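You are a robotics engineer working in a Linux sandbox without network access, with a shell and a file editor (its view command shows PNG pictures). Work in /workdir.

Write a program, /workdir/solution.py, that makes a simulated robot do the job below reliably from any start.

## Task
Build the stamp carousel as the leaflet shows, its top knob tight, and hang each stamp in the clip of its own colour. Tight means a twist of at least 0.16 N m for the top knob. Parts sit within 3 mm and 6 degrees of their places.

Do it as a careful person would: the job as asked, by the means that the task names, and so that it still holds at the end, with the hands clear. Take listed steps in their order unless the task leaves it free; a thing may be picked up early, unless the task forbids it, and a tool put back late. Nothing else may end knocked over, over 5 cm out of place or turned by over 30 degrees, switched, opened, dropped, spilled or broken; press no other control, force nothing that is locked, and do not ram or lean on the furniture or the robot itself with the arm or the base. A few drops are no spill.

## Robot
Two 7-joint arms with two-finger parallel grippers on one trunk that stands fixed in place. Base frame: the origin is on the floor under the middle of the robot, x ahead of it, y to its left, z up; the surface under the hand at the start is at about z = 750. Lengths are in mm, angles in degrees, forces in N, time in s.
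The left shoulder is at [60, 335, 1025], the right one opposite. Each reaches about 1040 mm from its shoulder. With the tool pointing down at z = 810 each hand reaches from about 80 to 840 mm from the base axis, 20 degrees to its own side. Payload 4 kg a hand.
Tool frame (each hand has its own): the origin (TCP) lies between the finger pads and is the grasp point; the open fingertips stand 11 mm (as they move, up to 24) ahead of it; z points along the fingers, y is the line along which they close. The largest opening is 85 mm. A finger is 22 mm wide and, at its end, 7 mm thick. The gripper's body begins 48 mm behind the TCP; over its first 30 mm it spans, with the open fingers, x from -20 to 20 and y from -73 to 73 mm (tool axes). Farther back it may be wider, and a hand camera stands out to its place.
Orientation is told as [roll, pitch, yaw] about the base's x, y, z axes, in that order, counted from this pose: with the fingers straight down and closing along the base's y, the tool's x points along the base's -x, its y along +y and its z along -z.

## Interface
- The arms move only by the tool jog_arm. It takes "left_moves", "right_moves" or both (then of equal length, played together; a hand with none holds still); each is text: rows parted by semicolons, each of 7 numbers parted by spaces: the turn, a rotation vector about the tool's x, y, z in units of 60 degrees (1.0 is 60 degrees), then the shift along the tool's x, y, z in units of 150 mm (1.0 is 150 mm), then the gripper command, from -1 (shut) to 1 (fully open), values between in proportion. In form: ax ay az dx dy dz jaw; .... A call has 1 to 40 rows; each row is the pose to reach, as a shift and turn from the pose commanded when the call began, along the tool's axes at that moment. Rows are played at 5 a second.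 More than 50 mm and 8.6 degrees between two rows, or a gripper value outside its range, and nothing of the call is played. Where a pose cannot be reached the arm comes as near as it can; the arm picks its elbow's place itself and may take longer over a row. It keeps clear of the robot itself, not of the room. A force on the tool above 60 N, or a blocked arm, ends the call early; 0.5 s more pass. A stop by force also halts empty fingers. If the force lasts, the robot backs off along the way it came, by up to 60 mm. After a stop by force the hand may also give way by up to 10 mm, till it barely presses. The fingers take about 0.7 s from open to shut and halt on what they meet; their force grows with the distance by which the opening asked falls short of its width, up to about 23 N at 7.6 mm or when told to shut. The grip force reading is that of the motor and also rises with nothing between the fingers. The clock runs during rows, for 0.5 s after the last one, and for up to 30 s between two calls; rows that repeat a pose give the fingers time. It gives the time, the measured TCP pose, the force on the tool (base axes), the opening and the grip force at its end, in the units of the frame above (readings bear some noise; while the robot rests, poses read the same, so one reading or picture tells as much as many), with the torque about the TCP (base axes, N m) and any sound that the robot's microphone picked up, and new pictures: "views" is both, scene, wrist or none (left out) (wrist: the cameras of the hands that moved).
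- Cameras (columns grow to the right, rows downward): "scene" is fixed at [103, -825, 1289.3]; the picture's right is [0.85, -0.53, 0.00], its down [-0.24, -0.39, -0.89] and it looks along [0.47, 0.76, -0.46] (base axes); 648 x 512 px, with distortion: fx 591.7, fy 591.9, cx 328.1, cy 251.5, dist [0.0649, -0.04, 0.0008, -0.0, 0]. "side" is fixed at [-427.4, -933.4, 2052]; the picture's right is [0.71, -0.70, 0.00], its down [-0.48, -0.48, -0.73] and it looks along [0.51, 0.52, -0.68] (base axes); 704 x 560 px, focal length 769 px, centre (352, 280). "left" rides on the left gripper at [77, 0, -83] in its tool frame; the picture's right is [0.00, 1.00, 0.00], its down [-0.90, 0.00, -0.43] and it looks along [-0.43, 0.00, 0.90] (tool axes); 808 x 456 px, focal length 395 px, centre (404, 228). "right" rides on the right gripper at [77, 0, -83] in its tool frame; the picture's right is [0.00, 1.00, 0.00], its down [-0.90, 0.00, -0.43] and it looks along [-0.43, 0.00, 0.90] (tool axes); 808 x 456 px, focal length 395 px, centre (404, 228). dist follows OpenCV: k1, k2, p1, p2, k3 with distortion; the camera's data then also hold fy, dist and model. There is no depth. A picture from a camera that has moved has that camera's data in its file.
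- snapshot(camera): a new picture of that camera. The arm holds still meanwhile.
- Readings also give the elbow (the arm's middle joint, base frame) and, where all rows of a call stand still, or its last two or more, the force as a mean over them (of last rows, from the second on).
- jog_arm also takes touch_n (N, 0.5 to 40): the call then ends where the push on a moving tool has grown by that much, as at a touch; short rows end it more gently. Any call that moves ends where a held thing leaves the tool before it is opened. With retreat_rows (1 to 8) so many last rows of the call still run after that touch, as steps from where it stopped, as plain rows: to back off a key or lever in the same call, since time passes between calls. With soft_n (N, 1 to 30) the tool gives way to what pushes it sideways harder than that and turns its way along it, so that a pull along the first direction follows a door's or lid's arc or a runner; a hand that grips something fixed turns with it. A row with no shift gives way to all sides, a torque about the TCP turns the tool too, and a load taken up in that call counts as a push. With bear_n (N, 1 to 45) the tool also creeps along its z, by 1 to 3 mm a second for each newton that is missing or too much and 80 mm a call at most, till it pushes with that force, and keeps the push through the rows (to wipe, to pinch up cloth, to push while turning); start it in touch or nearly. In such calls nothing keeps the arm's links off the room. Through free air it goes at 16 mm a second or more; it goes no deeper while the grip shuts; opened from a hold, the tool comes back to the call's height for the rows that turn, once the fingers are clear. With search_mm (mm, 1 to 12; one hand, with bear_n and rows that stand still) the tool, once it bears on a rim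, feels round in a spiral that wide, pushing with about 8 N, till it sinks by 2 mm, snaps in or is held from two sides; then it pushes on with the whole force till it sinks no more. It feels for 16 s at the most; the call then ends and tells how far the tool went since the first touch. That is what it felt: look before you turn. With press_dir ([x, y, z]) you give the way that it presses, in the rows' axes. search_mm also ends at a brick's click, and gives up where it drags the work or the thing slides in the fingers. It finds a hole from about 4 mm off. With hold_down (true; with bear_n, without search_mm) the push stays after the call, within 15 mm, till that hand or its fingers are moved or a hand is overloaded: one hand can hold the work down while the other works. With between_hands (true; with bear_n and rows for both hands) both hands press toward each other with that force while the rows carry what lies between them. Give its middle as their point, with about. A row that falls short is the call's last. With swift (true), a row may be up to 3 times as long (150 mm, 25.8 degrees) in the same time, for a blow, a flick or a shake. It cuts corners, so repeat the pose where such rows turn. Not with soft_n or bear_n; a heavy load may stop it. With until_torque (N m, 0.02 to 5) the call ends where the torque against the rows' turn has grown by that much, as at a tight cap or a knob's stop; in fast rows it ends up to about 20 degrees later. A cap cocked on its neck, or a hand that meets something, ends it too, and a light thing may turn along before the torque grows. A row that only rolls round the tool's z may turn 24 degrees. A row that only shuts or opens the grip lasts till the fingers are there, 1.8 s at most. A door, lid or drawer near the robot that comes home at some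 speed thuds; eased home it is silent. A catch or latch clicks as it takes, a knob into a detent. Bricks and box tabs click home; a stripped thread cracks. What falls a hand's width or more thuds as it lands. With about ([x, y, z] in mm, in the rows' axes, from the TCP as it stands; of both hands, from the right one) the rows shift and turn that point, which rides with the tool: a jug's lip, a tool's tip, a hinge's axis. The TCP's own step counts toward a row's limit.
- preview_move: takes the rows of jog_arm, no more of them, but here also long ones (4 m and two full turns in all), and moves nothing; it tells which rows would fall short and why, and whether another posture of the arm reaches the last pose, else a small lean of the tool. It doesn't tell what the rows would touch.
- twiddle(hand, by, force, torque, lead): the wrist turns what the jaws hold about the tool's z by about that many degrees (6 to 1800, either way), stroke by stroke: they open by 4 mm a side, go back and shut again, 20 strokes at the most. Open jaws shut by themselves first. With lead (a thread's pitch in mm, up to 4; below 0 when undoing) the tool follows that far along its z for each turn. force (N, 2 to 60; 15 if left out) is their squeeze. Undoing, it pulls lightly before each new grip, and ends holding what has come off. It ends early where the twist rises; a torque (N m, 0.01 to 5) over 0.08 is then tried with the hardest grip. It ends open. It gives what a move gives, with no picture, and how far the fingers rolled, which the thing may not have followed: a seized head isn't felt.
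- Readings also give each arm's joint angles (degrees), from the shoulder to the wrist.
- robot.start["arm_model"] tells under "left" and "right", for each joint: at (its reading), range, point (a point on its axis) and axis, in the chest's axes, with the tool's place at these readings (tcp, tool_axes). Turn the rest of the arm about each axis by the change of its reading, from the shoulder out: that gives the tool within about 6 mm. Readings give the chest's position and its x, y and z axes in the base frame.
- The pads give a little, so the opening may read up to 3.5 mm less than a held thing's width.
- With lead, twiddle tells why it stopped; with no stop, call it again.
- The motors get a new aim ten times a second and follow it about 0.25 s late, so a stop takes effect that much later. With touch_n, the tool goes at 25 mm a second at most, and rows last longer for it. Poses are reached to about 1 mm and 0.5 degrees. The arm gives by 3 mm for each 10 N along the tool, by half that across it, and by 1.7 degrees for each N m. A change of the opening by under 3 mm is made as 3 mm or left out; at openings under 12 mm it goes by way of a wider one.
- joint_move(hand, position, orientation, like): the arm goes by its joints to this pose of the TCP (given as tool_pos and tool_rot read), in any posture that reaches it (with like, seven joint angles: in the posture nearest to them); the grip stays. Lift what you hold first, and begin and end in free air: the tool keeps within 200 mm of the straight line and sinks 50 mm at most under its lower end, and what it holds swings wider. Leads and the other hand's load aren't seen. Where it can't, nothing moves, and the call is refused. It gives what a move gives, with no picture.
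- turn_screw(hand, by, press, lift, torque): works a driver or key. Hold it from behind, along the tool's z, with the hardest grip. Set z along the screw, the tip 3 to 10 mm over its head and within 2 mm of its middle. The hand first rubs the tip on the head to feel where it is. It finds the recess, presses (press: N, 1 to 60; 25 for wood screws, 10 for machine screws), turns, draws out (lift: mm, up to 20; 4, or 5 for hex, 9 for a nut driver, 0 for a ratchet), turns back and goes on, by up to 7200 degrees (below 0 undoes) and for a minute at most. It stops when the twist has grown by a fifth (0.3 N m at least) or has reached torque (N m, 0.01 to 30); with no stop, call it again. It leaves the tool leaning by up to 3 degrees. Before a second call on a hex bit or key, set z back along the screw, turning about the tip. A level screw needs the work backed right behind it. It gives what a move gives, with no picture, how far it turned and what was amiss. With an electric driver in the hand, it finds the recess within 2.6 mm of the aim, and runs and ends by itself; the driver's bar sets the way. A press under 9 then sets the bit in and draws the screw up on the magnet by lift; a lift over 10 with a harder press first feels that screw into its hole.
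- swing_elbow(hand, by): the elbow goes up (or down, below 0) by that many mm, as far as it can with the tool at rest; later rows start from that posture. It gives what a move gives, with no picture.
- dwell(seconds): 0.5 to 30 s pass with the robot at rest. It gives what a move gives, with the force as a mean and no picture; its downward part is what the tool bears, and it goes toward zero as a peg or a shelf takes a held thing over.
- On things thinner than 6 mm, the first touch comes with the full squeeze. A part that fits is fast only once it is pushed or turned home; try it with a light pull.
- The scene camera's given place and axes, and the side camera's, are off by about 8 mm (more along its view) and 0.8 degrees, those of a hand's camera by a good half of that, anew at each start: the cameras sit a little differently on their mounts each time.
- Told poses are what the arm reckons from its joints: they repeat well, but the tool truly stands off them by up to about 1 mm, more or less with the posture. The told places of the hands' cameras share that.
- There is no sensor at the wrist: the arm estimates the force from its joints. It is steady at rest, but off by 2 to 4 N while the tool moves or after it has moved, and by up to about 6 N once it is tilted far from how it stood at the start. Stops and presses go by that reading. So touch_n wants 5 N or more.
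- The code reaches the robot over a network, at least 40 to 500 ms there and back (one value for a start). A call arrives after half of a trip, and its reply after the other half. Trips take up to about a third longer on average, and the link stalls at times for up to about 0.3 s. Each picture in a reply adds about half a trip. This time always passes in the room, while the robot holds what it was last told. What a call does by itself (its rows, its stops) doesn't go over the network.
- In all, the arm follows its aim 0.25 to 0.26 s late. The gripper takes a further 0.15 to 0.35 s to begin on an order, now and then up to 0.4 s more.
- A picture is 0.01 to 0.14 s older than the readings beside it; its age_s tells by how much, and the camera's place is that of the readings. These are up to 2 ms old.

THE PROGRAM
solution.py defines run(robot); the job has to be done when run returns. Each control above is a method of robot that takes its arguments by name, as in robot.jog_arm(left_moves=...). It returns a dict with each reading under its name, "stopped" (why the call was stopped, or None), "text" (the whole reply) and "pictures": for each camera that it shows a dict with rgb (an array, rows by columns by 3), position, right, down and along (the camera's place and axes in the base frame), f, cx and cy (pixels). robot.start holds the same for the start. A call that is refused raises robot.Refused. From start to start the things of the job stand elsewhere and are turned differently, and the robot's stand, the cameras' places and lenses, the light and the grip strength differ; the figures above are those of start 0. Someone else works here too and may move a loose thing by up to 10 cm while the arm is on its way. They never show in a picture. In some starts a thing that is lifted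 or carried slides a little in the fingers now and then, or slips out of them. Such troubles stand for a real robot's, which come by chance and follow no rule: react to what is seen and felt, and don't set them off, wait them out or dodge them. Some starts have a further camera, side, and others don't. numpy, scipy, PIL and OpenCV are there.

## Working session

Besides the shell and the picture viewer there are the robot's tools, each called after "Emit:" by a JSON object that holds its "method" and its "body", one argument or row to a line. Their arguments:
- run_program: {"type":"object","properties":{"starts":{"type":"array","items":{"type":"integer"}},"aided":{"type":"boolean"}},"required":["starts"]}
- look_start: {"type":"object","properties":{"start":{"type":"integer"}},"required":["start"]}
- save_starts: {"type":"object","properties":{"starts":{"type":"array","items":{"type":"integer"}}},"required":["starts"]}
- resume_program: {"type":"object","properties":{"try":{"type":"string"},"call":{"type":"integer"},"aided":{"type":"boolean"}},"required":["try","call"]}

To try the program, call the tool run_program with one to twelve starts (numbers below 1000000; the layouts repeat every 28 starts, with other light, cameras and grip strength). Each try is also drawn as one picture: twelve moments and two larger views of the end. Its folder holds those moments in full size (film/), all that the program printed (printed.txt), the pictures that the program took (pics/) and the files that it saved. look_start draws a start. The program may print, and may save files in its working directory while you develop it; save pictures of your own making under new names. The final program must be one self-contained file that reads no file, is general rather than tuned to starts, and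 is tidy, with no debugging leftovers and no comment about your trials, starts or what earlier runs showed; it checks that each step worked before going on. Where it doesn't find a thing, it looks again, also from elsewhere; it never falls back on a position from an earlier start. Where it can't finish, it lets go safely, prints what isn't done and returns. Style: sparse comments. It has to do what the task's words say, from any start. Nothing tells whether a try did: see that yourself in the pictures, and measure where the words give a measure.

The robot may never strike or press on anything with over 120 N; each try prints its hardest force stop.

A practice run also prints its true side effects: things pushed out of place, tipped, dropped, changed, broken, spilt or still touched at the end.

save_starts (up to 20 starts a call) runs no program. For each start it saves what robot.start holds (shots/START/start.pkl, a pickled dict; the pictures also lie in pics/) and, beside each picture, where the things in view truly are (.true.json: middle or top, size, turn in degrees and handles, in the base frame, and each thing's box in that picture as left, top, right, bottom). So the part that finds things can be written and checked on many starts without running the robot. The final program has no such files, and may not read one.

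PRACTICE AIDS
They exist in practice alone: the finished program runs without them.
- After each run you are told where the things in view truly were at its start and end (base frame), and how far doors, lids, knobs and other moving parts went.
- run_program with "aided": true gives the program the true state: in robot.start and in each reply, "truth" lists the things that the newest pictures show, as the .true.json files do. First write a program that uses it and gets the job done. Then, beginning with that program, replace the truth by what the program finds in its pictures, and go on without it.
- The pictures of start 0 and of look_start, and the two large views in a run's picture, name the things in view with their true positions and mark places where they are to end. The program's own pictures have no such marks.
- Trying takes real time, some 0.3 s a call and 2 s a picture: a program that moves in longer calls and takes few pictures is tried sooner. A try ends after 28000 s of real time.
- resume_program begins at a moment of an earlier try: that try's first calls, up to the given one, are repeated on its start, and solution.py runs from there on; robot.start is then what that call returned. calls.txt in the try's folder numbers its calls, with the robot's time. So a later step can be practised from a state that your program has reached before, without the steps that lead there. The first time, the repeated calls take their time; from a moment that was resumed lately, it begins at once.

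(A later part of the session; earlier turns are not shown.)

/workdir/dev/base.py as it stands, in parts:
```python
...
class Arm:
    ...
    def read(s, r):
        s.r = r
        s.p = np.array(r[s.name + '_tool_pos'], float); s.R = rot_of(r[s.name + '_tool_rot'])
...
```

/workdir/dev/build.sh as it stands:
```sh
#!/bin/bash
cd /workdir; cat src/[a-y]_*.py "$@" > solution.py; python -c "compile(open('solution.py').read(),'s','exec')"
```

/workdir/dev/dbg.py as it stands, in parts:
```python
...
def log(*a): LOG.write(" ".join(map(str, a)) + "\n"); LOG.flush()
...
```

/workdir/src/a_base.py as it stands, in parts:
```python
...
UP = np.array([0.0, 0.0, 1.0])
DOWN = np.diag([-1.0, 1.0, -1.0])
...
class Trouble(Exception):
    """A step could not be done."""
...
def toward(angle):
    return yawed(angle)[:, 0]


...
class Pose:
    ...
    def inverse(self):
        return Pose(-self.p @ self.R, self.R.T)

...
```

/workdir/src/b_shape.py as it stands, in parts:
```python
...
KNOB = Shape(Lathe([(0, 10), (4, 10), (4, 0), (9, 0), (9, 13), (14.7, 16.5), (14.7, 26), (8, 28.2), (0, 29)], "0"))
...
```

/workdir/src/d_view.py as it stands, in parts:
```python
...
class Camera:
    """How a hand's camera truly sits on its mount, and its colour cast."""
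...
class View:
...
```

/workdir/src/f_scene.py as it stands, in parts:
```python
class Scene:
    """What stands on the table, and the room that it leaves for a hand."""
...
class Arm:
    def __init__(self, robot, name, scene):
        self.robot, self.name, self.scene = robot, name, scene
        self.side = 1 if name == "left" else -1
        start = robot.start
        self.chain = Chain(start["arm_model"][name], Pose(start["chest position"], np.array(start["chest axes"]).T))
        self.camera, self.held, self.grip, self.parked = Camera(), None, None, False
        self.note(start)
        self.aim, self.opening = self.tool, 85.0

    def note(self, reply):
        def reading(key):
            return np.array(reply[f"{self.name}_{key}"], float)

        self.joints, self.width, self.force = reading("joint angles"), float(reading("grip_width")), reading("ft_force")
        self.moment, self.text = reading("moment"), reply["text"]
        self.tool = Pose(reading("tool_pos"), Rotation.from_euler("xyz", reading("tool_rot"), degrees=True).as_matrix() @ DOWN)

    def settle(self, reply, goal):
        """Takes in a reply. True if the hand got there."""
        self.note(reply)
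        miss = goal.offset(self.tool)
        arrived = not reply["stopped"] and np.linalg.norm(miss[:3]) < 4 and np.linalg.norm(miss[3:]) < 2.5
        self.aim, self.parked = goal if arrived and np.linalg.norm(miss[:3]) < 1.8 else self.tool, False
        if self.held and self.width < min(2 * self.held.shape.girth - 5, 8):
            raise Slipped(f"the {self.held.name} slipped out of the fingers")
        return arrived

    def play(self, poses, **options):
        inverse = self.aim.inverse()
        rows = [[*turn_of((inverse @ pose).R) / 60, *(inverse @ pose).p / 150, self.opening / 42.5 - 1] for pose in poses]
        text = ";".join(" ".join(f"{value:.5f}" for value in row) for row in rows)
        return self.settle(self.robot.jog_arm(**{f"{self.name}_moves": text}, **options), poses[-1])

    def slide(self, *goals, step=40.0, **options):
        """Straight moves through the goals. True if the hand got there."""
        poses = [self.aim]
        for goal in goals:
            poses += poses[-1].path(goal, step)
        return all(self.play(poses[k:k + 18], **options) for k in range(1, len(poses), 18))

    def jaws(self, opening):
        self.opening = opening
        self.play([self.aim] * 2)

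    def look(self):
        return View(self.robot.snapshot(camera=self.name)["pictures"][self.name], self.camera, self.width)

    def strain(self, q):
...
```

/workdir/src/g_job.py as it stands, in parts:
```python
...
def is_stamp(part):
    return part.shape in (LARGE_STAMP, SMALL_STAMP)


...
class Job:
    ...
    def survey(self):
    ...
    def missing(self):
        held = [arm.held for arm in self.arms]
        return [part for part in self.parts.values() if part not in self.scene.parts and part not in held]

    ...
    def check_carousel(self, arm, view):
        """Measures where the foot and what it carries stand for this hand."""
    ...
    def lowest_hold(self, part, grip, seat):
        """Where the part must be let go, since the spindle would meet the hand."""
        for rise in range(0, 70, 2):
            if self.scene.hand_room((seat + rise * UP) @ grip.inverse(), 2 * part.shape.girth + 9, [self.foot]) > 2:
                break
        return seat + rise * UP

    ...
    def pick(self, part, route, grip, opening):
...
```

```bash
cd /workdir && cat src/g_job.py
```

```text
STACK = {"first sleeve": FOOT_TOP, "large wheel": FOOT_TOP + SLEEVE, "second sleeve": FOOT_TOP + SLEEVE + HUB,
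         "small wheel": FOOT_TOP + 2 * SLEEVE + HUB, "knob": FOOT_TOP + 2 * SLEEVE + 2 * HUB}
BELIEVABLE = 0.5


class Moved(Trouble):
    """Something is not where it was."""


def is_stamp(part):
    return part.shape in (LARGE_STAMP, SMALL_STAMP)


def is_wheel(part):
    return part.shape in (LARGE_WHEEL, SMALL_WHEEL)


def waist(shape):
    """The point of a part's axis that the pads close on."""
    heights = {TUBE: SLEEVE - 10, KNOB: 21.3, FOOT: SPINDLE_TOP - 24, LARGE_WHEEL: 12.5, SMALL_WHEEL: 12.5}
    return UP * (heights[shape] if shape in heights else (shape.head + shape.height - 3.8) / 2)


def grip_for(part, spin, tilt):
    """The part's pose in the hand, with the camera at that heading round its axis and the fingers tilted to it."""
    axes = hand_down(spin, tilt)
    depth = {TUBE: 5.0, KNOB: 6.0, FOOT: 10.0, LARGE_WHEEL: 5.5, SMALL_WHEEL: 5.5}.get(part.shape, 6.0)
    slope = (part.pose.R @ axes)[2, 0]
    contact = np.array([-(11 - depth) * np.clip(slope / 0.5, -1, 1) * (lean(part.pose.R) > 45), 0,
                        fingertip(2 * part.shape.girth) - depth])
    return Pose(waist(part.shape) - axes @ contact, axes).inverse()


def stood_up(pose, place):
    return Pose(place, shortest_turn(pose.R[:, 2], UP) @ pose.R)


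class Job:
    def __init__(self, robot):
        self.robot, self.scene = robot, Scene()
        self.arms = [Arm(robot, name, self.scene) for name in ("left", "right")]
        self.foot = Part("foot", FOOT)
        self.parts = {part.name: part for part in kit()}

    # Looking

    def take(self, arm):
        for other in self.arms:
            if other is not arm:
                other.park()
        return arm

    def view_from(self, arm, place, side):
        """A picture with the camera high over that place, or as near as the arm gets."""
        place = np.r_[place[:2], TABLE + 228] - 77 * toward(side)
        out = (place - arm.chain.shoulder) * (1, 1, 0)
        place += unit(out) * (np.clip(across(out), 250, 630) - across(out))
        route = arm.route([Pose(place, hand_down(side))])
        if route is None:
            return []
        self.take(arm).go(route)
        return [arm.look()]

    def tour(self, arm, middle):
        stops = (-290, 250, 180), (-150, 250, 180), (-60, 40, -90), (-60, 210, -90), (130, 250, 0), (-60, 400, 90)
        return [view for x, y, side in stops for view in self.view_from(arm, middle + (x, arm.side * y, 0), arm.side * side)]

    def survey(self):
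        views = {arm: [View(self.robot.start["pictures"][arm.name], arm.camera, arm.width)] for arm in self.arms}
        score, pose = find_foot([own[0] for own in views.values()])
        middle = pose.p if score > 0.2 else np.mean([arm.tool.p for arm in self.arms], 0) + (80, 0, 0)
        self.scene.wall = max(middle[1] + 520, 470)
        for arm, own in views.items():
            own += self.tour(arm, middle)
            calibrate_on_pads(own)
            balance_colours(own)
        everything = sum(views.values(), [])
        score, self.foot.pose = find_foot(everything)
        boards = find_boards(everything)
        if score < 0.3 or len(boards) < 2:
            raise Trouble("the foot and the two boards were not found")
        fit([Prior(part, [10, 10, 0.3, 0.05, 0.05, 5]) for part in [self.foot] + boards], everything, (8, 5, 3, 2, 2), calibrate=True)
        self.scene.set_boards(boards)
        self.scene.parts = [self.foot]
        self.seek(everything)
        for arm in self.arms:
            own = [part for part in self.scene.parts if len(best_views(part.centre, views[arm], 3)) > 2]
            fit([self.resting(part, 3) for part in own], views[arm], (3, 2, 2), self.scene.parts, calibrate=True)
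        self.mark_cloth(Plan(everything))

    def mark_cloth(self, plan):
        places = plan.places()[::5, ::5][plan.blur(plan.paint("cloth", TABLE + 15), 8)[::5, ::5] > 0.4]
        places = places[places[:, 0] < self.scene.back]
        for part in self.scene.parts:
            places = places[np.linalg.norm(places - part.centre[:2], axis=1) > part.shape.radius + 15]
        self.scene.cloth = np.vstack([np.c_[places, np.full(len(places), TABLE + height)] for height in (15, 35)])

    def resting(self, part, sideways):
        level = lean(part.pose.R) < 2.5
        return Prior(part, [sideways, sideways, 1.0] + [0.2 if level else 2.0] * 2 + [3 * sideways])

    def missing(self):
        held = [arm.held for arm in self.arms]
        return [part for part in self.parts.values() if part not in self.scene.parts and part not in held]

    def seek(self, views):
        for part in self.missing():
            score, pose = find(part, views, self.scene.parts)
            if score > BELIEVABLE + 0.06:
                part.pose = pose
                self.scene.parts.append(part)

    def doubted(self, views, parts):
        """The parts that the views show not to be where they were."""
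        result = []
        for part in parts:
            score, share = np.array([likeness(part, view, self.scene.parts) for view in views]).T
            if share.max() > 0.7 and score @ share / share.sum() < BELIEVABLE:
                trial = part.at(part.pose)
                fit([self.resting(trial, 2)], views, (6, 4, 3, 2), self.scene.parts)
                if agreement(trial, views, self.scene.parts) < BELIEVABLE - 0.1:
                    result.append(part)
        return result

    def loose(self):
        return [part for part in self.scene.parts if not part.mounted and part is not self.foot]

    def forget(self, parts):
        self.scene.parts = self.scene.besides(*parts)

    def hunt(self):
        """Finds lost parts again: first round their last places, then all over the table."""
        for part in self.missing():
            if part in self.missing() and part.pose is not None:
                arm = min(self.arms, key=lambda arm: across(part.centre - arm.chain.shoulder))
                views = [view for side in (180, -90 * arm.side, 0)
                         for view in self.view_from(arm, part.centre + 90 * toward(side), side)]
                self.review(views)
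        for arm in self.arms:
            if self.missing():
                self.review(self.tour(arm, np.mean([board.pose.p for board in self.scene.boards], 0) + (60, 0, 0)))

    def review(self, views):
        if views:
            self.forget(self.doubted(views, self.loose()))
            self.seek(views)

    def check_hold(self, arm, view=None):
        """Measures how the part sits in the fingers."""
        view, part = view or arm.look(), arm.held
        pivot, results = waist(part.shape), []
        for shift, swing in ((0, 0), (4, 0), (8, 0), (0, 12), (0, -12), (4, 25), (4, -25)):
            trial = part.at(view.tool @ arm.grip)
            Prior(trial, [1] * 6, pivot=pivot).move(np.r_[-shift * UP, swing * view.tool.R[:, 1]])
            fit([Prior(trial, [3, 0.5, 3, 0.7, 5, 8], view.tool.R, pivot)], [view], (8, 5, 3, 2, 2))
            results.append((agreement(trial, [view]), trial.pose))
            if results[0][0] > 0.66:
                break
        score, part.pose = max(results, key=lambda result: result[0])
        arm.grip = view.tool.inverse() @ part.pose
        return score

    def check_carousel(self, arm, view):
        """Measures where the foot and what it carries stand for this hand."""
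        others = self.scene.parts + [arm.held] * bool(arm.held)
        before = self.foot.pose.p
        fit([Prior(self.foot, [4, 4, 0.7, 0.1, 0.1, 0.1], pivot=np.zeros(3))], [view], (7, 4, 3, 2), others)
        for part in self.scene.parts:
            if part.mounted:
                part.pose = part.pose + (self.foot.pose.p - before)
        return agreement(self.foot, [view], others)

    # Planning

    def grips(self, part, tilts):
        """Ways to take the part where it lies, the roomiest first: (cost, grip, opening)."""
        options, axis = [], part.pose.R[:, 2]
        level = heading(part.pose.R[2]) if across(axis) > 0.1 else 0
        spins = level + (np.array([0, 180, 14, -14, 166, -166]) if across(axis) > 0.7 else np.arange(0, 360, 15))
        for spin, tilt in grid(spins, tilts):
            grip = grip_for(part, spin, tilt)
            tool = part.pose @ grip.inverse()
            if tool.R[2, 2] > -0.45 or self.scene.hand_room(tool, 2 * part.shape.girth, []) < 1:
                continue
            for spare in (6.0, 3.0):
                opening = 2 * (part.shape.girth + spare)
                room = min(self.scene.hand_room(tool + -back * tool.R[:, 2], opening, self.scene.besides(part))
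                           + (0 if back else 1.5) for back in (0, 12, 24, 45))
                if room > 2.5 and self.scene.hand_room(tool, opening, [part]) > 1:
                    options.append((30 / room + 0.1 * lean(-tool.R) + 6 - spare, grip, opening))
                    break
        return sorted(options, key=lambda option: option[0])

    def pick_route(self, arm, part, grip):
        tool = part.pose @ grip.inverse()
        route = arm.route([tool + -45 * tool.R[:, 2], tool])
        if route and arm.trace(route.posture, [tool, tool + 70 * UP])[1] < math.inf:
            return route
        return None

    def clear_way(self, part, grip, places, skip=(), need=2.5):
        """The tool poses that take the part through the places, if hand and part have room."""
        things = self.scene.besides(part)
        way = places[:1] + [pose for a, b in zip(places, places[1:]) for pose in a.path(b, 15)]
        for pose in way[::-1]:
            opening = 2 * part.shape.girth + (9 if pose is way[-1] else 0)
            if (self.scene.hand_room(pose @ grip.inverse(), opening, things) < need
                    or self.scene.part_room(part.at(pose), [thing for thing in things if thing not in skip]) < need):
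                return None
        return [pose @ grip.inverse() for pose in places]

    def spindle_route(self, arm, part, grip):
        stack = [other for other in self.scene.parts if other.mounted and not is_stamp(other)] + [self.foot]
        seat = self.foot.pose.p + UP * STACK[part.name]
        spins = np.arange(0, 360, 15.0)
        if part.shape is SMALL_WHEEL:
            spins = [heading(self.parts["large wheel"].pose.R[:, 0]) + 45]
        best = None
        for spin in sorted(spins, key=lambda a: abs(wrap(heading((yawed(a) @ grip.R.T)[:, 0]) + 135 * arm.side)))[::2]:
            hover = Pose(self.foot.pose.p + UP * (SPINDLE_TOP + 18), yawed(spin))
            tools = self.clear_way(part, grip, [hover, self.lowest_hold(part, grip, Pose(seat, hover.R))], stack, 2)
            route = tools and arm.route(tools)
            if route and (best is None or route.cost < best.cost):
                best = route
            if best and best.cost < 1:
                break
        return best

    def lowest_hold(self, part, grip, seat):
        """Where the part must be let go, since the spindle would meet the hand."""
        for rise in range(0, 70, 2):
            if self.scene.hand_room((seat + rise * UP) @ grip.inverse(), 2 * part.shape.girth + 9, [self.foot]) > 2:
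                break
        return seat + rise * UP

    def clip_way(self, stamp):
        """The stamp's poses before its clip, in its mouth and in its seat; the label faces outward."""
        wheel = self.parts["large wheel" if stamp.shape is LARGE_STAMP else "small wheel"]
        out = wheel.pose.R @ toward(90 * wheel.colours.index(stamp.colours[0]))
        seat = Pose(wheel.pose(5 * UP) + wheel.shape.reach * out - stamp.shape.seat * UP, yawed(heading(out) + 90))
        return wheel, [seat + 10 * UP + 24 * unit(out * (1, 1, 0)), seat + 10 * UP, seat]

    def clip_route(self, arm, stamp, grip):
        wheel, way = self.clip_way(stamp)
        best = None
        for spin in (0, 180) if stamp.shape is LARGE_STAMP else (0, 90, 180, 270):
            places = [Pose(pose.p, pose.R @ yawed(spin)) for pose in [way[0] + 30 * UP] + way]
            tools = self.clear_way(stamp, grip, places, [wheel])
            route = tools and arm.route(tools)
            if route:
                route.cost += abs(wrap(heading(tools[0].R[:, 0]) - heading(way[0].p - way[1].p))) / 6
                best = route if best is None or route.cost < best.cost else best
        return best

    def free_spots(self, part, arms, radius):
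        """Roomy level places within easy reach of those arms, the best first."""
        spots = []
        for place in grid(np.arange(250, 700, 20.0), np.arange(-450, 450, 20.0), [0]):
            reach = [across(place - arm.chain.shoulder) for arm in arms]
            room = min(across(place - other.centre) - other.shape.radius for other in self.scene.besides(part))
            floor = room > radius + 12 and 300 < min(reach) and max(reach) < 600 and self.scene.floor(place, radius)
            if floor and across(place - self.foot.pose.p) > 125 + radius:
                cost = across(place - part.centre) / 60 + 400 / min(room - radius, 90) + abs(max(reach) - 450) / 50
                spots.append((cost, place + floor * UP))
        return [place for _, place in sorted(spots, key=lambda spot: spot[0])]

    def rest_route(self, arm, part, grip, slant, spots):
        """A way to put the part down on a free spot with its axis at that slant."""
        for spot in spots:
            outward, routes = heading(spot - arm.chain.shoulder), []
            for spin in range(0, 360, 30):
                if slant:
                    if abs(wrap(spin - outward)) > 100:
                        continue
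                    now = part.pose.R if arm.held is None else arm.lay
                    R = yawed(spin) @ turn([0, slant - lean(now), 0]) @ yawed(-heading(now[:, 2])) @ now
                else:
                    R = yawed(spin)
                pose = Pose(spot - R @ part.shape.centre * (1, 1, 0) - UP * lowest(part.shape, R[None])[0], R)
                tools = self.clear_way(part, grip, [pose + 35 * UP, pose], need=1.0 if slant else 4)
                route = tools and arm.route(tools)
                if route:
                    route.rest = pose
                    routes.append(route)
            if routes:
                return min(routes, key=lambda route: route.cost + 0.005 * abs(route.posture - arm.joints).max())
        return None

    def plan(self, part, tilts, onward, patience=6):
        """The best grip and arm with which the part can be taken and then carried on."""
        plans = []
        for cost, grip, opening in self.grips(part, tilts):
            if plans and (cost > min(plan[0] for plan in plans) or len(plans) >= patience * 4):
                break
            for arm in self.arms:
                pick = self.pick_route(arm, part, grip)
                rest = pick and onward(arm, part, grip)
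                if rest:
                    far = across(part.centre - arm.chain.shoulder)
                    plans.append((cost + pick.cost + rest.cost + max(0, far - 550) / 20, pick, grip, opening))
        return min(plans, key=lambda plan: plan[0])[1:] if plans else None

    # Handling

    def pick(self, part, route, grip, opening):
        arm = self.take(route.arm)
        arm.travel(route)
        arm.opening = opening
        arm.slide(route.hover)
        arm.jaws(opening)
        view, before = arm.look(), part.pose
        fit([self.resting(part, 3)], [view], (8, 5, 3, 2, 2), self.scene.parts)
        if agreement(part, [view], self.scene.parts) < BELIEVABLE - 0.05 and part is not self.foot:
            part.pose = before
            self.forget([part])
            raise Moved(f"the {part.name} is no longer where it was")
        tool = part.pose @ grip.inverse()
        if not arm.slide(tool + -25 * tool.R[:, 2]) or not arm.slide(tool, touch_n=10):
            arm.slide(route.hover)
            raise Moved(f"the fingers met something by the {part.name}")
        arm.jaws(0)
        if abs(arm.width + 1 - 2 * part.shape.girth) > 4:
            arm.jaws(opening)
            arm.slide(route.hover)
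            raise Moved(f"the fingers missed the {part.name}")
        self.forget([part])
        arm.held, arm.grip, arm.lay = part, grip, part.pose.R
        arm.slide(tool + 10 * UP, step=10)
        if part is not self.foot:
            arm.slide(tool + 70 * UP)
            self.check_hold(arm)
        return arm

    def release(self, arm, back=45):
        part, arm.held = arm.held, None
        part.pose = arm.aim @ arm.grip
        self.scene.parts.append(part)
        arm.jaws(2 * part.shape.girth + 9)
        arm.slide(arm.aim + -back * arm.aim.R[:, 2], step=20)

    def put_down(self, arm, route):
        part = arm.held
        arm.go(route)
        self.check_hold(arm)
        tool = route.rest @ arm.grip.inverse()
        arm.slide(tool + 8 * UP)
        arm.slide(tool + -0.5 * UP, touch_n=6)
        self.release(arm)
        view = arm.look()
        fit([self.resting(part, 3)], [view], (8, 5, 3, 2, 2), self.scene.parts)
        if agreement(part, [view], self.scene.parts) < BELIEVABLE:
            self.forget([part])

    def slip_on(self, arm):
        """Lowers the held part over the spindle."""
        part = arm.held
        arm.go(self.spindle_route(arm, part, arm.grip))
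        view = arm.look()
        self.check_hold(arm, view)
        self.check_carousel(arm, view)
        seat = stood_up(part.pose, self.foot.pose.p + UP * STACK[part.name])
        top = Pose(self.foot.pose.p + UP * SPINDLE_TOP, seat.R)
        arm.slide((top + 6 * UP) @ arm.grip.inverse())
        if part.shape is KNOB:
            arm.slide((top + -12 * UP) @ arm.grip.inverse(), touch_n=6)
            return
        if not arm.slide(self.lowest_hold(part, arm.grip, seat) @ arm.grip.inverse(), touch_n=8):
            raise Trouble("stuck")
        self.release(arm, 70)
        part.pose, part.mounted = seat, True

    def hang(self, arm):
        stamp = arm.held
        arm.go(self.clip_route(arm, stamp, arm.grip))
        view = arm.look()
        self.check_hold(arm, view)
        self.check_carousel(arm, view)
        wheel = self.clip_way(stamp)[0]
        fit([Prior(wheel, [1, 1, 1, 2, 2, 8])], [view], (8, 5, 3, 2, 2), self.scene.parts + [stamp])
        way = self.clip_way(stamp)[1]
        spin = round(wrap(heading(stamp.pose.R[:, 0]) - heading(way[0].R[:, 0])) / 90) * 90
        tools = [Pose(pose.p, pose.R @ yawed(spin)) @ arm.grip.inverse() for pose in way]
        arm.slide(tools[0], step=15)
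        arm.slide(tools[1], touch_n=10)
        arm.slide(tools[2], touch_n=6)
        self.release(arm)
        stamp.mounted = True
```

View /workdir/runs/008_start19/fits0.png

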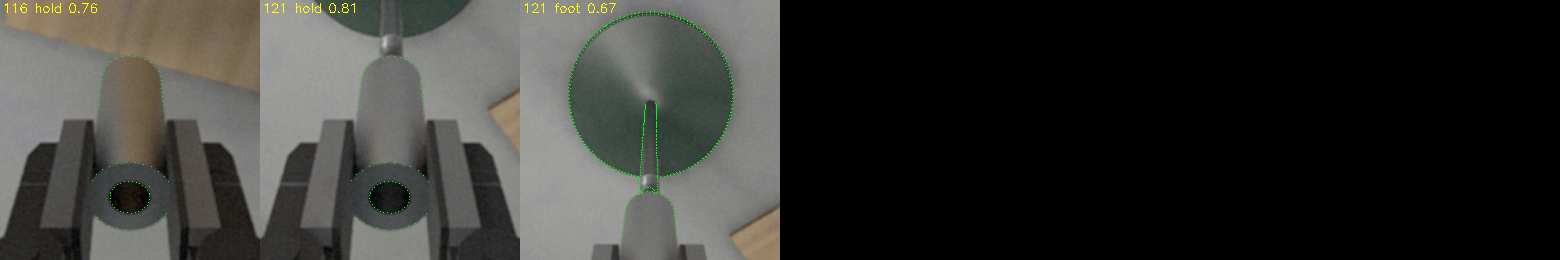

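View /workdir/runs/008_start19/film.png

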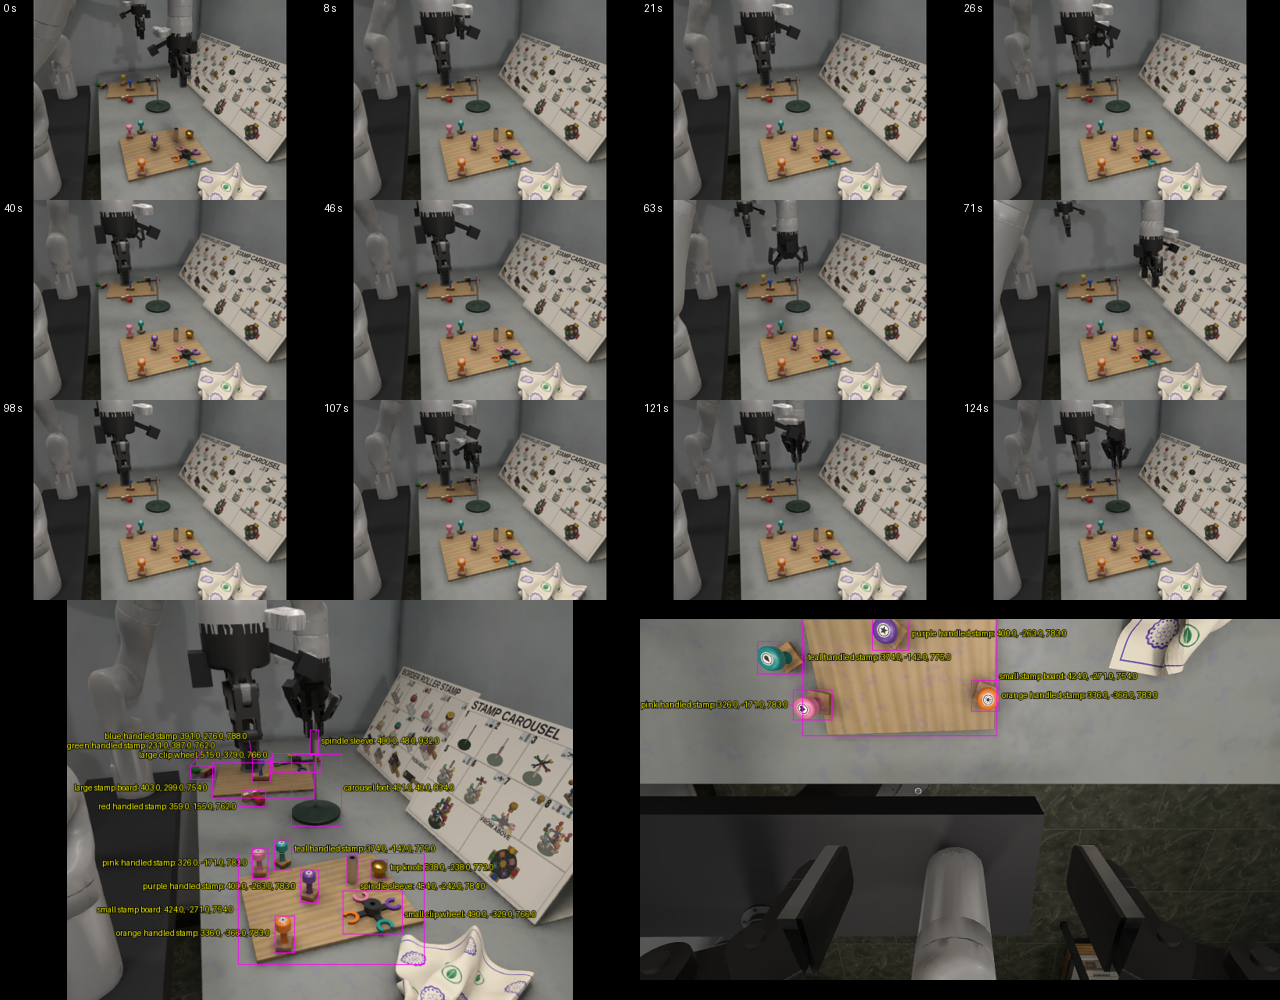

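```bash
cd /workdir && cat runs/008_start19/printed.txt | head -20; cat > solution.py <<'EOF'
import numpy as np
def run(robot):
    print(list(robot.start.keys()))
    def go(dz, **k):
        r = robot.jog_arm(left_moves="0 0 0 0 0 %f -1;0 0 0 0 0 %f -1;0 0 0 0 0 %f -1" % ((dz/150,)*3), **k)
        print(r["left_tool_pos"], r["left_ft_force"], r["left_moment"], r["stopped"])
        return r
    for k in range(8): go(2.5)
    for k in range(4): go(10)
    r = robot.jog_arm(left_moves="0 0 0 0 0 0.3 -1", touch_n=8)
    print(r["text"])
EOF
```

```text
Traceback (most recent call last):
  File "solution.py", line 1540, in run
    (job.hang if is_stamp(p) else job.slip_on)(arm)
    ~~~~~~~~~~~~~~~~~~~~~~~~~~~~~~~~~~~~~~~~~~^^^^^
  File "solution.py", line 1476, in slip_on
    raise Trouble("stuck")
<run_path>.Trouble: stuck
```

Emit:
{"method": "resume_program", "body": {
  "try": "008_start19",
  "call": 41
}}

```text
start 19: the program ran to its end; ended at 140 s after 13 calls; force stops 0; side effects: carousel sleeve1 is still touched; picture: runs/009_start19/film.png
truly, at the start (base frame, mm): carousel foot middle [491.0, 49.0, 834.0], turned -115.0 degrees; spindle sleeve middle [505.0, 230.0, 784.0], turned -67.0 degrees; large clip wheel middle [515.0, 379.0, 766.0], turned 1.0 degrees; red handled stamp middle [359.0, 155.0, 762.0], turned -154.0 degrees; yellow handled stamp middle [365.0, 370.0, 788.0], turned -132.0 degrees; green handled stamp middle [231.0, 387.0, 762.0], turned -128.0 degrees; blue handled stamp middle [391.0, 276.0, 788.0], turned 161.0 degrees; spindle sleeve middle [484.0, -242.0, 784.0], turned -30.0 degrees; small clip wheel middle [490.0, -329.0, 766.0], turned 99.0 degrees; pink handled stamp middle [326.0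, -171.0, 783.0], turned -12.0 degrees; orange handled stamp middle [336.0, -366.0, 783.0], turned -111.0 degrees; teal handled stamp middle [374.0, -142.0, 775.0], turned 120.0 degrees; purple handled stamp middle [400.0, -263.0, 783.0], turned -39.0 degrees; top knob middle [538.0, -238.0, 772.0], turned 114.0 degrees; small stamp board middle [424.0, -271.0, 754.0], turned -88.0 degrees; large stamp board middle [403.0, 299.0, 754.0], turned -98.0 degrees
truly, at the end (base frame, mm): carousel foot middle [491.0, 49.0, 834.0], turned -115.0 degrees; spindle sleeve middle [491.0, 48.0, 845.0], turned -24.0 degrees; large clip wheel middle [515.0, 379.0, 766.0], turned 1.0 degrees; red handled stamp middle [359.0, 155.0, 762.0], turned -154.0 degrees; yellow handled stamp middle [365.0, 370.0, 788.0], turned -132.0 degrees; green handled stamp middle [231.0, 387.0, 762.0], turned -128.0 degrees; blue handled stamp middle [391.0, 276.0, 788.0], turned 161.0 degrees; spindle sleeve middle [484.0, -242.0, 784.0], turned -30.0 degrees; small clip wheel middle [490.0, -329.0, 766.0], turned 99.0 degrees; pink handled stamp middle [326.0, -171.0, 783.0], turned -12.0 degrees; orange handled stamp middle [336.0, -366.0, 783.0], turned -111.0 degrees; teal handled stamp middle [374.0, -142.0, 775.0], turned 120.0 degrees; purple handled stamp middle [400.0, -263.0, 783.0], turned -39.0 degrees; top knob middle [538.0, -238.0, 772.0], turned 114.0 degrees; large stamp board middle [403.0, 299.0, 754.0], turned -98.0 degrees; small stamp board middle [424.0, -271.0, 754.0], turned -88.0 degrees
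['stopped', 'text', 'time', 'left_tool_pos', 'left_tool_rot', 'left_ft_force', 'left_moment', 'left_grip_width', 'left_gripper_force', 'left_joint angles', 'left_elbow', 'right_tool_pos', 'right_tool_rot', 'right_ft_force', 'right_moment', 'right_grip_width', 'right_gripper_force', 'right_joint angles', 'right_elbow', "left joints allow a turn about the tool's z of", 'chest position', 'chest axes', 'pictures', 'arm_model']
[490.0, 47.6, 981.9] [-0.1, 0.3, -0.2] [-0.03, -0.01, 0.06] None
[490.1, 47.7, 979.2] [-0.5, 0.3, 0.1] [0.05, -0.07, 0.09] None
[490.1, 47.6, 976.7] [-0.4, -0.5, 0.5] [0.14, -0.07, 0.16] None
[490.1, 47.8, 974.2] [-0.7, -0.5, 0.6] [0.13, -0.06, 0.23] None
[490.2, 47.6, 971.7] [0.2, -0.8, 0.5] [0.14, 0.0, 0.13] None
[489.9, 47.8, 968.8] [0.1, -1.2, 0.8] [0.23, 0.02, 0.07] None
[490.0, 47.5, 967.1] [-0.1, -1.3, 1.0] [0.21, -0.01, 0.13] None
[490.0, 47.5, 967.1] [-0.9, -0.9, 5.3] [0.29, 0.04, 0.13] None
[490.3, 46.8, 966.2] [-3.0, 1.2, 18.3] [0.3, 0.16, 0.12] None
[490.1, 47.4, 943.9] [0.0, 0.7, -0.1] [-0.08, -0.05, 0.13] None
[490.2, 47.6, 934.2] [0.4, 0.8, -0.8] [-0.03, 0.01, -0.06] None
[490.3, 48.0, 924.5] [-0.7, 0.0, -0.7] [0.17, -0.18, 0.11] None
time: 140.0
left_tool_pos: [490.3, 48.0, 878.8]
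left_tool_rot: [-0.4, 0.0, 45.8]
left_ft_force: [-0.5, 2.9, 2.2]
left_moment: [0.09, -0.19, 0.12]
left_grip_width: 16.8
left_gripper_force: 28.5
left_joint angles: [32.3, 36.7, -1.3, 87.0, 0.9, 56.0, 100.4]
left_elbow: [274.9, 201.1, 1362.1]
right_tool_pos: [308.0, -334.8, 1060.3]
right_tool_rot: [0.1, 0.0, 179.9]
right_ft_force: [-0.3, 2.1, -0.4]
right_moment: [-0.47, 0.03, -0.02]
right_grip_width: 85.3
right_gripper_force: 0.0
right_joint angles: [-1.4, -7.9, 0.0, 111.1, 0.1, 76.8, 1.3]
right_elbow: [1.9, -334.1, 1442.0]
left joints allow a turn about the tool's z of: [120.0, -320.0]
chest position: [0.1, 0.2, 1025.0]
chest axes: [[1.0, 0.0, 0.0], [0.0, 1.0, -0.0001], [0.0, 0.0001, 1.0]]
```

```bash
cd /workdir && cat > solution.py <<'EOF'
import numpy as np
def run(robot):
    def rows(L): return ";".join("0 0 0 %f %f %f -1" % tuple(np.array(p)/150) for p in L)
    from scipy.spatial.transform import Rotation as Ro
    R = Ro.from_euler("xyz", robot.start["left_tool_rot"], degrees=True).as_matrix() @ np.diag([-1,1,-1.])
    home = np.array(robot.start["left_tool_pos"]); cur = home.copy()
    def to(p, **k):
        nonlocal cur
        r = robot.jog_arm(left_moves=rows([(p-cur) @ R]*k.pop("n",1)), **k)
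        cur = np.array(r["left_tool_pos"]) if r["stopped"] else p
        return r
    for d in [(0,0),(.7,0),(1.4,0),(2.1,0),(3,0),(-.7,0),(-1.4,0),(-2.1,0),(0,.7),(0,1.4),(0,2.1),(0,3),(0,-.7),(0,-1.4),(.7,.7)]:
        p = home + [*d, 0]; a = to(p, n=2)
        r = to(p + [0,0,-24], touch_n=5)
        print(d, (np.array(a["left_tool_pos"])-home).round(1), (np.array(r["left_tool_pos"])-home).round(1), r["left_ft_force"], bool(r["stopped"]))
        to(p)
    print(r["text"][:300])
    to(home)
    r = robot.jog_arm(left_moves=rows([(0,0,0)]*3), bear_n=8, search_mm=2)
    print(r["text"][:500], r["left_tool_pos"])
EOF
```

```text
(no output)
```

Emit:
{"method": "resume_program", "body": {
  "try": "008_start19",
  "call": 41
}}

```text
start 19: the program ran to its end; ended at 189 s after 47 calls; force stops 0; side effects: carousel sleeve1 is still touched; picture: runs/010_start19/film.png
truly, at the start (base frame, mm): carousel foot middle [491.0, 49.0, 834.0], turned -115.0 degrees; spindle sleeve middle [505.0, 230.0, 784.0], turned -67.0 degrees; large clip wheel middle [515.0, 379.0, 766.0], turned 1.0 degrees; red handled stamp middle [359.0, 155.0, 762.0], turned -154.0 degrees; yellow handled stamp middle [365.0, 370.0, 788.0], turned -132.0 degrees; green handled stamp middle [231.0, 387.0, 762.0], turned -128.0 degrees; blue handled stamp middle [391.0, 276.0, 788.0], turned 161.0 degrees; spindle sleeve middle [484.0, -242.0, 784.0], turned -30.0 degrees; small clip wheel middle [490.0, -329.0, 766.0], turned 99.0 degrees; pink handled stamp middle [326.0, -171.0, 783.0], turned -12.0 degrees; orange handled stamp middle [336.0, -366.0, 783.0], turned -111.0 degrees; teal handled stamp middle [374.0, -142.0, 775.0], turned 120.0 degrees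; purple handled stamp middle [400.0, -263.0, 783.0], turned -39.0 degrees; top knob middle [538.0, -238.0, 772.0], turned 114.0 degrees; small stamp board middle [424.0, -271.0, 754.0], turned -88.0 degrees; large stamp board middle [403.0, 299.0, 754.0], turned -98.0 degrees
truly, at the end (base frame, mm): carousel foot middle [491.0, 49.0, 834.0], turned -115.0 degrees; spindle sleeve middle [490.0, 49.0, 870.0], turned -23.0 degrees; large clip wheel middle [515.0, 379.0, 766.0], turned 1.0 degrees; red handled stamp middle [359.0, 155.0, 762.0], turned -154.0 degrees; yellow handled stamp middle [365.0, 370.0, 788.0], turned -132.0 degrees; green handled stamp middle [231.0, 387.0, 762.0], turned -128.0 degrees; blue handled stamp middle [391.0, 276.0, 788.0], turned 161.0 degrees; spindle sleeve middle [484.0, -242.0, 784.0], turned -30.0 degrees; small clip wheel middle [490.0, -329.0, 766.0], turned 99.0 degrees; pink handled stamp middle [326.0, -171.0, 783.0], turned -12.0 degrees; orange handled stamp middle [336.0, -366.0, 783.0], turned -111.0 degrees; teal handled stamp middle [374.0, -142.0, 775.0], turned 120.0 degrees; purple handled stamp middle [400.0, -263.0, 783.0], turned -39.0 degrees; top knob middle [538.0, -238.0, 772.0], turned 114.0 degrees; large stamp board middle [403.0, 299.0, 754.0], turned -98.0 degrees; small stamp board middle [424.0, -271.0, 754.0], turned -88.0 degrees
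(0, 0) [-0.1  0.   0.3] [ -0.4  -0.1 -17.3] [-0.5, -0.5, 0.2] True
(0.7, 0) [1.6 0.4 0. ] [ 1.9  0.3 -6.2] [0.2, -0.3, 0.3] True
(1.4, 0) [ 0.4 -0.4  0.3] [  0.8   0.8 -17. ] [0.3, -0.6, 2.2] True
(2.1, 0) [ 2.7 -1.1 -0.6] [ 2.3 -0.7 -6.1] [0.2, 0.3, 1.8] True
(3, 0) [ 2.4  0.5 -0.1] [ 2.9  0.3 -6.3] [-0.1, 0.2, 0.8] True
(-0.7, 0) [-0.3 -0.4  0.2] [ -0.6  -0.2 -23.9] [1.1, -0.6, 0.9] False
(-1.4, 0) [-1.1 -0.4  0. ] [ -0.9   0.2 -17.3] [0.1, -1.5, 0.9] True
(-2.1, 0) [-2.3 -0.4  0.4] [-3.3  0.1 -6.1] [0.4, -1.3, 1.8] True
(0, 0.7) [ 0.6  0.4 -0.3] [  0.3   0.2 -17.6] [0.5, -0.9, 1.1] True
(0, 1.4) [0.4 0.7 0.2] [  0.1   1.3 -17. ] [-0.5, -1.1, 1.2] True
(0, 2.1) [ 0.1  1.9 -0.1] [ 0.1  2.1 -6. ] [0.1, -0.1, 2.4] True
(0, 3) [ 0.7  3.1 -0.6] [ 0.   3.3 -6.2] [0.2, -0.2, 0.7] True
(0, -0.7) [-0.1 -1.6 -0.3] [ 0.1 -1.3 -6.4] [0.0, -0.8, 0.9] True
(0, -1.4) [-0.3 -1.3 -0.5] [ 0.2 -0.6 -7.2] [-0.6, -0.7, -1.1] True
(0.7, 0.7) [0.5 0.2 0.1] [  0.3   0.2 -23.6] [-0.6, -1.0, 1.4] False
time: 174.4
left_tool_pos: [490.0, 47.9, 960.3]
left_tool_rot: [-0.4, 0.0, 45.8]
left_ft_force: [-0.6, -1.0, 1.4]
left_moment: [0.25, -0.13, 0.06]
left_grip_width: 16.8
left_gripper_force: 28.8
left_joint angles: [30.0, 31.6, -5.0, 79.7, 2.7, 68.4, 99.0]
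left_elbow: [253.0, 224.1, 1382.9]
right_tool
time: 188.8
left_tool_pos: [489.3, 48.2, 904.0]
left_tool_rot: [-0.7, 0.1, 45.7]
left_ft_force: [0.1, -1.2, 1.1]
left_mean force: [-0.04, -0.4, 2.58]
left_moment: [0.29, -0.1, 0.06]
left_grip_width: 16.8
left_gripper_force: 28.8
left_joint angles: [29.3, 34.8, -5.9, 85.5, 3.7, 59.2, 98.2]
left_elbow: [271.0, 218.1, 1371.0]
right_tool_pos: [308.0, -334.8, 1060.2]
right_tool_rot: [0.1, 0.0, 179.9]
right_ft_force: [-1.1, 1.8, -0.2]
right_mean force: [-1.03, 1.96, -0.27]
right_moment: [-0.29, -0.03, [489.3, 48.2, 904.0]
```

```bash
cd /workdir
cat > dev/x_feel.py <<'EOF'


def feel_down(arm, goal):
    level = math.inf
    calls = 0
    for _ in range(6):
        calls += 1
        if arm.slide(goal, touch_n=6) or arm.tool.p[2] < goal.p[2] + 1.5:
            return calls
        level = arm.tool.p[2]
        pitch = 1.1 if level > goal.p[2] + 18 else 0.55
        centre = Pose([*goal.p[:2], level - 1.8], goal.R)
        spiral = [centre + pitch * (k / 8 + 0.3) * toward(45 * k) for k in range(28)]
        for k in range(0, 28, 4):
            calls += 1
            arm.play(spiral[k:k + 4])
            print("   ", k, (arm.tool.p - goal.p).round(1), arm.force)
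            if arm.tool.p[2] < level - 0.9:
                goal = Pose([*spiral[k + 2].p[:2], goal.p[2]], goal.R)
                break
    return -1


def run(robot):
    arm = Arm(robot, "left", Scene()); arm.opening = 0; home = arm.aim
    for d in [(0,0),(1,0),(2.5,0),(0,-2),(-2,2),(-1,0),(0,1.2)]:
        arm.slide(home + (*d, 0))
        print(d, feel_down(arm, home + (*d, -30)), arm.force)
        arm.slide(arm.aim + 30 * UP)
    arm.slide(home + (0,3,0)); r = robot.jog_arm(left_moves="0 0 0 0 0 0.1 -1", touch_n=6); print(r["stopped"])
    r = robot.jog_arm(left_moves="0 0 0 0 0 0 -1;0 0 0 0 0 0 -1", bear_n=8, search_mm=4); print(r["stopped"], r["time"], r["left_tool_pos"], r["text"][-500:])
    r = robot.jog_arm(left_moves="0 0 0 0 0 0 -1;0 0 0 0 0 0 -1", bear_n=8, search_mm=2); print(r["stopped"], r["time"], r["left_tool_pos"], r["text"][-300:])
EOF
dev/build.sh dev/x_feel.py
```

```text
(no output)
```

Emit:
{"method": "resume_program", "body": {
  "try": "008_start19",
  "call": 41
}}

```text
start 19: the program ran to its end; ended at 243 s after 83 calls; force stops 0; side effects: carousel sleeve1 is still touched; picture: runs/011_start19/film.png
truly, at the start (base frame, mm): carousel foot middle [491.0, 49.0, 834.0], turned -115.0 degrees; spindle sleeve middle [505.0, 230.0, 784.0], turned -67.0 degrees; large clip wheel middle [515.0, 379.0, 766.0], turned 1.0 degrees; red handled stamp middle [359.0, 155.0, 762.0], turned -154.0 degrees; yellow handled stamp middle [365.0, 370.0, 788.0], turned -132.0 degrees; green handled stamp middle [231.0, 387.0, 762.0], turned -128.0 degrees; blue handled stamp middle [391.0, 276.0, 788.0], turned 161.0 degrees; spindle sleeve middle [484.0, -242.0, 784.0], turned -30.0 degrees; small clip wheel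 middle [490.0, -329.0, 766.0], turned 99.0 degrees; pink handled stamp middle [326.0, -171.0, 783.0], turned -12.0 degrees; orange handled stamp middle [336.0, -366.0, 783.0], turned -111.0 degrees; teal handled stamp middle [374.0, -142.0, 775.0], turned 120.0 degrees; purple handled stamp middle [400.0, -263.0, 783.0], turned -39.0 degrees; top knob middle [538.0, -238.0, 772.0], turned 114.0 degrees; small stamp board middle [424.0, -271.0, 754.0], turned -88.0 degrees; large stamp board middle [403.0, 299.0, 754.0], turned -98.0 degrees
truly, at the end (base frame, mm): carousel foot middle [490.0, 49.0, 834.0], turned -115.0 degrees; spindle sleeve middle [490.0, 49.0, 852.0], turned -22.0 degrees; large clip wheel middle [515.0, 379.0, 766.0], turned 1.0 degrees; red handled stamp middle [359.0, 155.0, 762.0], turned -154.0 degrees; yellow handled stamp middle [365.0, 370.0, 788.0], turned -132.0 degrees; green handled stamp middle [231.0, 387.0, 762.0], turned -128.0 degrees; blue handled stamp middle [391.0, 276.0, 788.0], turned 161.0 degrees; spindle sleeve middle [484.0, -242.0, 784.0], turned -30.0 degrees; small clip wheel middle [490.0, -329.0, 766.0], turned 99.0 degrees; pink handled stamp middle [326.0, -171.0, 783.0], turned -12.0 degrees; orange handled stamp middle [336.0, -366.0, 783.0], turned -111.0 degrees; teal handled stamp middle [374.0, -142.0, 775.0], turned 120.0 degrees; purple handled stamp middle [400.0, -263.0, 783.0], turned -39.0 degrees; top knob middle [538.0, -238.0, 772.0], turned 114.0 degrees; large stamp board middle [403.0, 299.0, 754.0], turned -98.0 degrees; small stamp board middle [424.0, -271.0, 754.0], turned -88.0 degrees
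 [-7.2  4.8 14.1]
    24 [-0.3  0.4  1.6] [-3.3  0.6 -0.5]
(2.5, 0) 9 [-2.5 -0.9  0.3]
    0 [ 0.5 -0.2 23.5] [ 0.  -0.2  3.8]
    4 [ 0.7  0.1 23.5] [-1.4  0.   5.2]
    8 [ 0.1  1.2 23.8] [ 1.1 -1.9  4.4]
    12 [-0.7 -1.2 23.7] [-1.5 -0.1  7.4]
    16 [ 0.6  1.1 23.6] [ 2.4 -4.2  8.1]
    20 [ 0.  -1.7 23.5] [-2.5  1.1 11.9]
    24 [ 0.5  1.  23.6] [ 2.9 -3.5 11.4]
(0, -2) 9 [ 4.4 -0.3  3. ]
    0 [-1.6  0.  23.6] [ 0.2 -1.3  2.3]
    4 [ 0.5 -0.5 23.3] [-2.1  0.3  6.1]
    8 [ 0.6  0.  23.3] [ 1.6 -2.2  7.1]
    12 [ 0.  -0.7 23.3] [-2.2  1.6 12.4]
    16 [-0.4  1.5 14.3] [ 4.1 -2.5 -1.3]
    0 [ 0.5 -2.2 12.6] [ 2.8 -4.5 -0.3]
    4 [ 0.2 -1.2 13. ] [ 3.6 -5.9  3. ]
    8 [ 0.7 -0.9 12.7] [ 3.5 -7.3  6.7]
    12 [ 0.7 -1.2 12.2] [ 4.1 -7.8  9. ]
    16 [-2.6  4.1  3. ] [ 2.7 -4.8 -0.8]
(-2, 2) 13 [ 1.5 -3.7 -0.3]
    0 [ 0.3 -0.3 23.2] [ 0.5 -1.8  3.5]
    4 [-0.2  0.  23.2] [-0.5 -0.3  5.4]
    8 [ 0.1  0.  23.2] [-0.4 -1.1  7.4]
    12 [ 0.4 -0.3 23.1] [-2.5  1.7 10.6]
    16 [ 0.4 -0.1 23.1] [ 0.2 -1.8 11.7]
    20 [-1.  -1.3 22.9] [-6.1  1.6 14.5]
    24 [ 1.   0.3 22.3] [ 0.4 -3.3 13.6]
    0 [ 0.2  1.4 10.9] [ 3.5 -0.1  1.9]
    4 [ 0.1  1.6 11. ] [3.  3.2 3.9]
    8 [-0.4  1.  10.8] [2.3 3.5 7. ]
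    12 [0.3 0.  6. ] [2.3 4.5 1.3]
(-1, 0) 14 [2.3 4.3 3.2]
    0 [0.3 0.4 8.8] [-0.4 -1.3 -0.9]
(0, 1.2) 3 [ 0.6 -0.6  0.4]
stopped in row 1 (left hand): the force on the tool changed by as much as was asked; the commanded pose now lies on the row's line, as far along as the tool got
stopped in row 2 (left hand): it sank and bears again, or is held from two sides; the commanded pose is now the measured one 234.4 [489.3, 49.9, 964.8]  0.11]
right_grip_width: 85.3
right_gripper_force: 0.0
right_joint angles: [-1.4, -7.9, 0.0, 111.1, 0.1, 76.8, 1.3]
right_elbow: [1.9, -334.1, 1442.0]
left joints allow a turn about the tool's z of: [120.0, -320.0]
the left tool went since the first touch: [-0.1, -0.7, -10.9]
chest position: [0.1, 0.1, 1025.0]
chest axes: [[1.0, 0.0, 0.0], [0.0, 1.0, 0.0], [0.0, 0.0, 1.0]]
stopped in row 2 (left hand): it sank and bears again, or is held from two sides; the commanded pose is now the measured one
None 243.3 [489.6, 49.1, 884.4]  [-1.4, -7.9, 0.0, 111.1, 0.1, 76.8, 1.3]
right_elbow: [1.9, -334.1, 1442.0]
left joints allow a turn about the tool's z of: [120.0, -320.0]
the left tool went since the first touch: [0.4, -0.8, -80.2]
chest position: [0.1, 0.1, 1025.0]
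chest axes: [[1.0, 0.0, 0.0], [0.0, 1.0, 0.0], [0.0, 0.0, 1.0]]
```

```bash
cd /workdir && python - <<'EOF'
import re
p='src/f_scene.py'; s=open(p).read()
s=s.replace('''        self.camera, self.held, self.grip, self.parked = Camera(), None, None, False
        self.note(start)
        self.aim, self.opening = self.tool, 85.0
''','''        self.camera, self.held, self.grip, self.parked = Camera(), None, None, False
        self.offsets = [np.zeros(3)]
        self.note(start)
        self.aim, self.opening = self.tool, 85.0
''')
s=s.replace('''        self.moment, self.text = reading("moment"), reply["text"]
        self.tool = Pose(reading("tool_pos"), Rotation.from_euler("xyz", reading("tool_rot"), degrees=True).as_matrix() @ DOWN)
''','''        self.moment, self.text, self.told = reading("moment"), reply["text"], reading("tool_pos")
        axes = Rotation.from_euler("xyz", reading("tool_rot"), degrees=True).as_matrix() @ DOWN
        self.tool = Pose(self.told + np.median(self.offsets, 0), axes)
''')
s=s.replace('''        self.aim, self.parked = goal if arrived and np.linalg.norm(miss[:3]) < 1.8 else self.tool, False
''','''        self.aim, self.parked = goal if arrived else self.tool, False
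''')
s=s.replace('''    def jaws(self, opening):''','''    def trim(self):
        """Takes out the error that a long move leaves; a short move adds none."""
        goal, self.aim = self.aim, self.tool
        self.play([goal] * 2)

    def feel(self, width):
        """Circles with a light push till the held part sinks, and follows it down."""
        self.play([self.aim] * 2, bear_n=8, search_mm=width)
        self.aim = self.tool

    def jaws(self, opening):''')
s=s.replace('''        return View(self.robot.snapshot(camera=self.name)["pictures"][self.name], self.camera, self.width)
''','''        view = View(self.robot.snapshot(camera=self.name)["pictures"][self.name], self.camera, self.width)
        self.offsets.append(view.tool.p - self.told)
        return view
''')
open(p,'w').write(s)
p='src/g_job.py'; s=open(p).read()
s=s.replace('''        arm.slide((top + 6 * UP) @ arm.grip.inverse())
        if part.shape is KNOB:
            arm.slide((top + -12 * UP) @ arm.grip.inverse(), touch_n=6)
            return
        if not arm.slide(self.lowest_hold(part, arm.grip, seat) @ arm.grip.inverse(), touch_n=8):
            raise Trouble("stuck")
''','''        arm.slide((top + 3 * UP) @ arm.grip.inverse())
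        arm.trim()
        if part.shape is KNOB:
            arm.slide((top + -12 * UP) @ arm.grip.inverse(), touch_n=6)
            return
        goal = self.lowest_hold(part, arm.grip, seat) @ arm.grip.inverse()
        for _ in range(4):
            if arm.slide(goal, touch_n=6) or arm.tool.p[2] < goal.p[2] + 2:
                break
            arm.feel(3)
            goal = Pose([*arm.tool.p[:2], min(goal.p[2], arm.tool.p[2] + 1)], goal.R)
        else:
            raise Trouble("stuck")
''')
s=s.replace('''        arm.slide(tools[0], step=15)
''','''        arm.slide(tools[0], step=15)
        arm.trim()
''')
open(p,'w').write(s)
EOF
cat > dev/x_phys.py <<'EOF'


def run(robot):
    job = Job(robot); t = time.time(); job.survey(); log("survey", time.time() - t, [p.name for p in job.missing()])
    P = job.parts; S = sorted([P["first sleeve"], P["second sleeve"]], key=lambda p: -p.centre[1])
    for n in ["first sleeve", "large wheel", "yellow stamp", "blue stamp", "second sleeve", "small wheel", "knob"]:
        p = P[n]; t = time.time()
        plan = job.plan(p, (0,), job.clip_route if is_stamp(p) else job.spindle_route); log("plan", n, time.time() - t, plan and plan[0].arm.name)
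        arm = job.pick(p, *plan)
        (job.hang if is_stamp(p) else job.slip_on)(arm)
        if n != "knob": job.check_carousel(arm, arm.look())
    arm.look(); robot.snapshot(camera="scene")
    for k in range(3):
        r = robot.twiddle(hand=arm.name, by=360, force=20, torque=0.25, lead=1.25); log(r["stopped"], [l for l in r["text"].split("\n") if not l.startswith(("chest", "left_j", "right_j", "left_e", "right_e"))]); arm.note(r); arm.look()
    arm.aim = arm.tool; arm.held = None; arm.opening = 45; arm.slide(arm.aim + 60 * UP); arm.look()
EOF
dev/build.sh dev/dbg.py dev/x_phys.py
```

```text
(no output)
```

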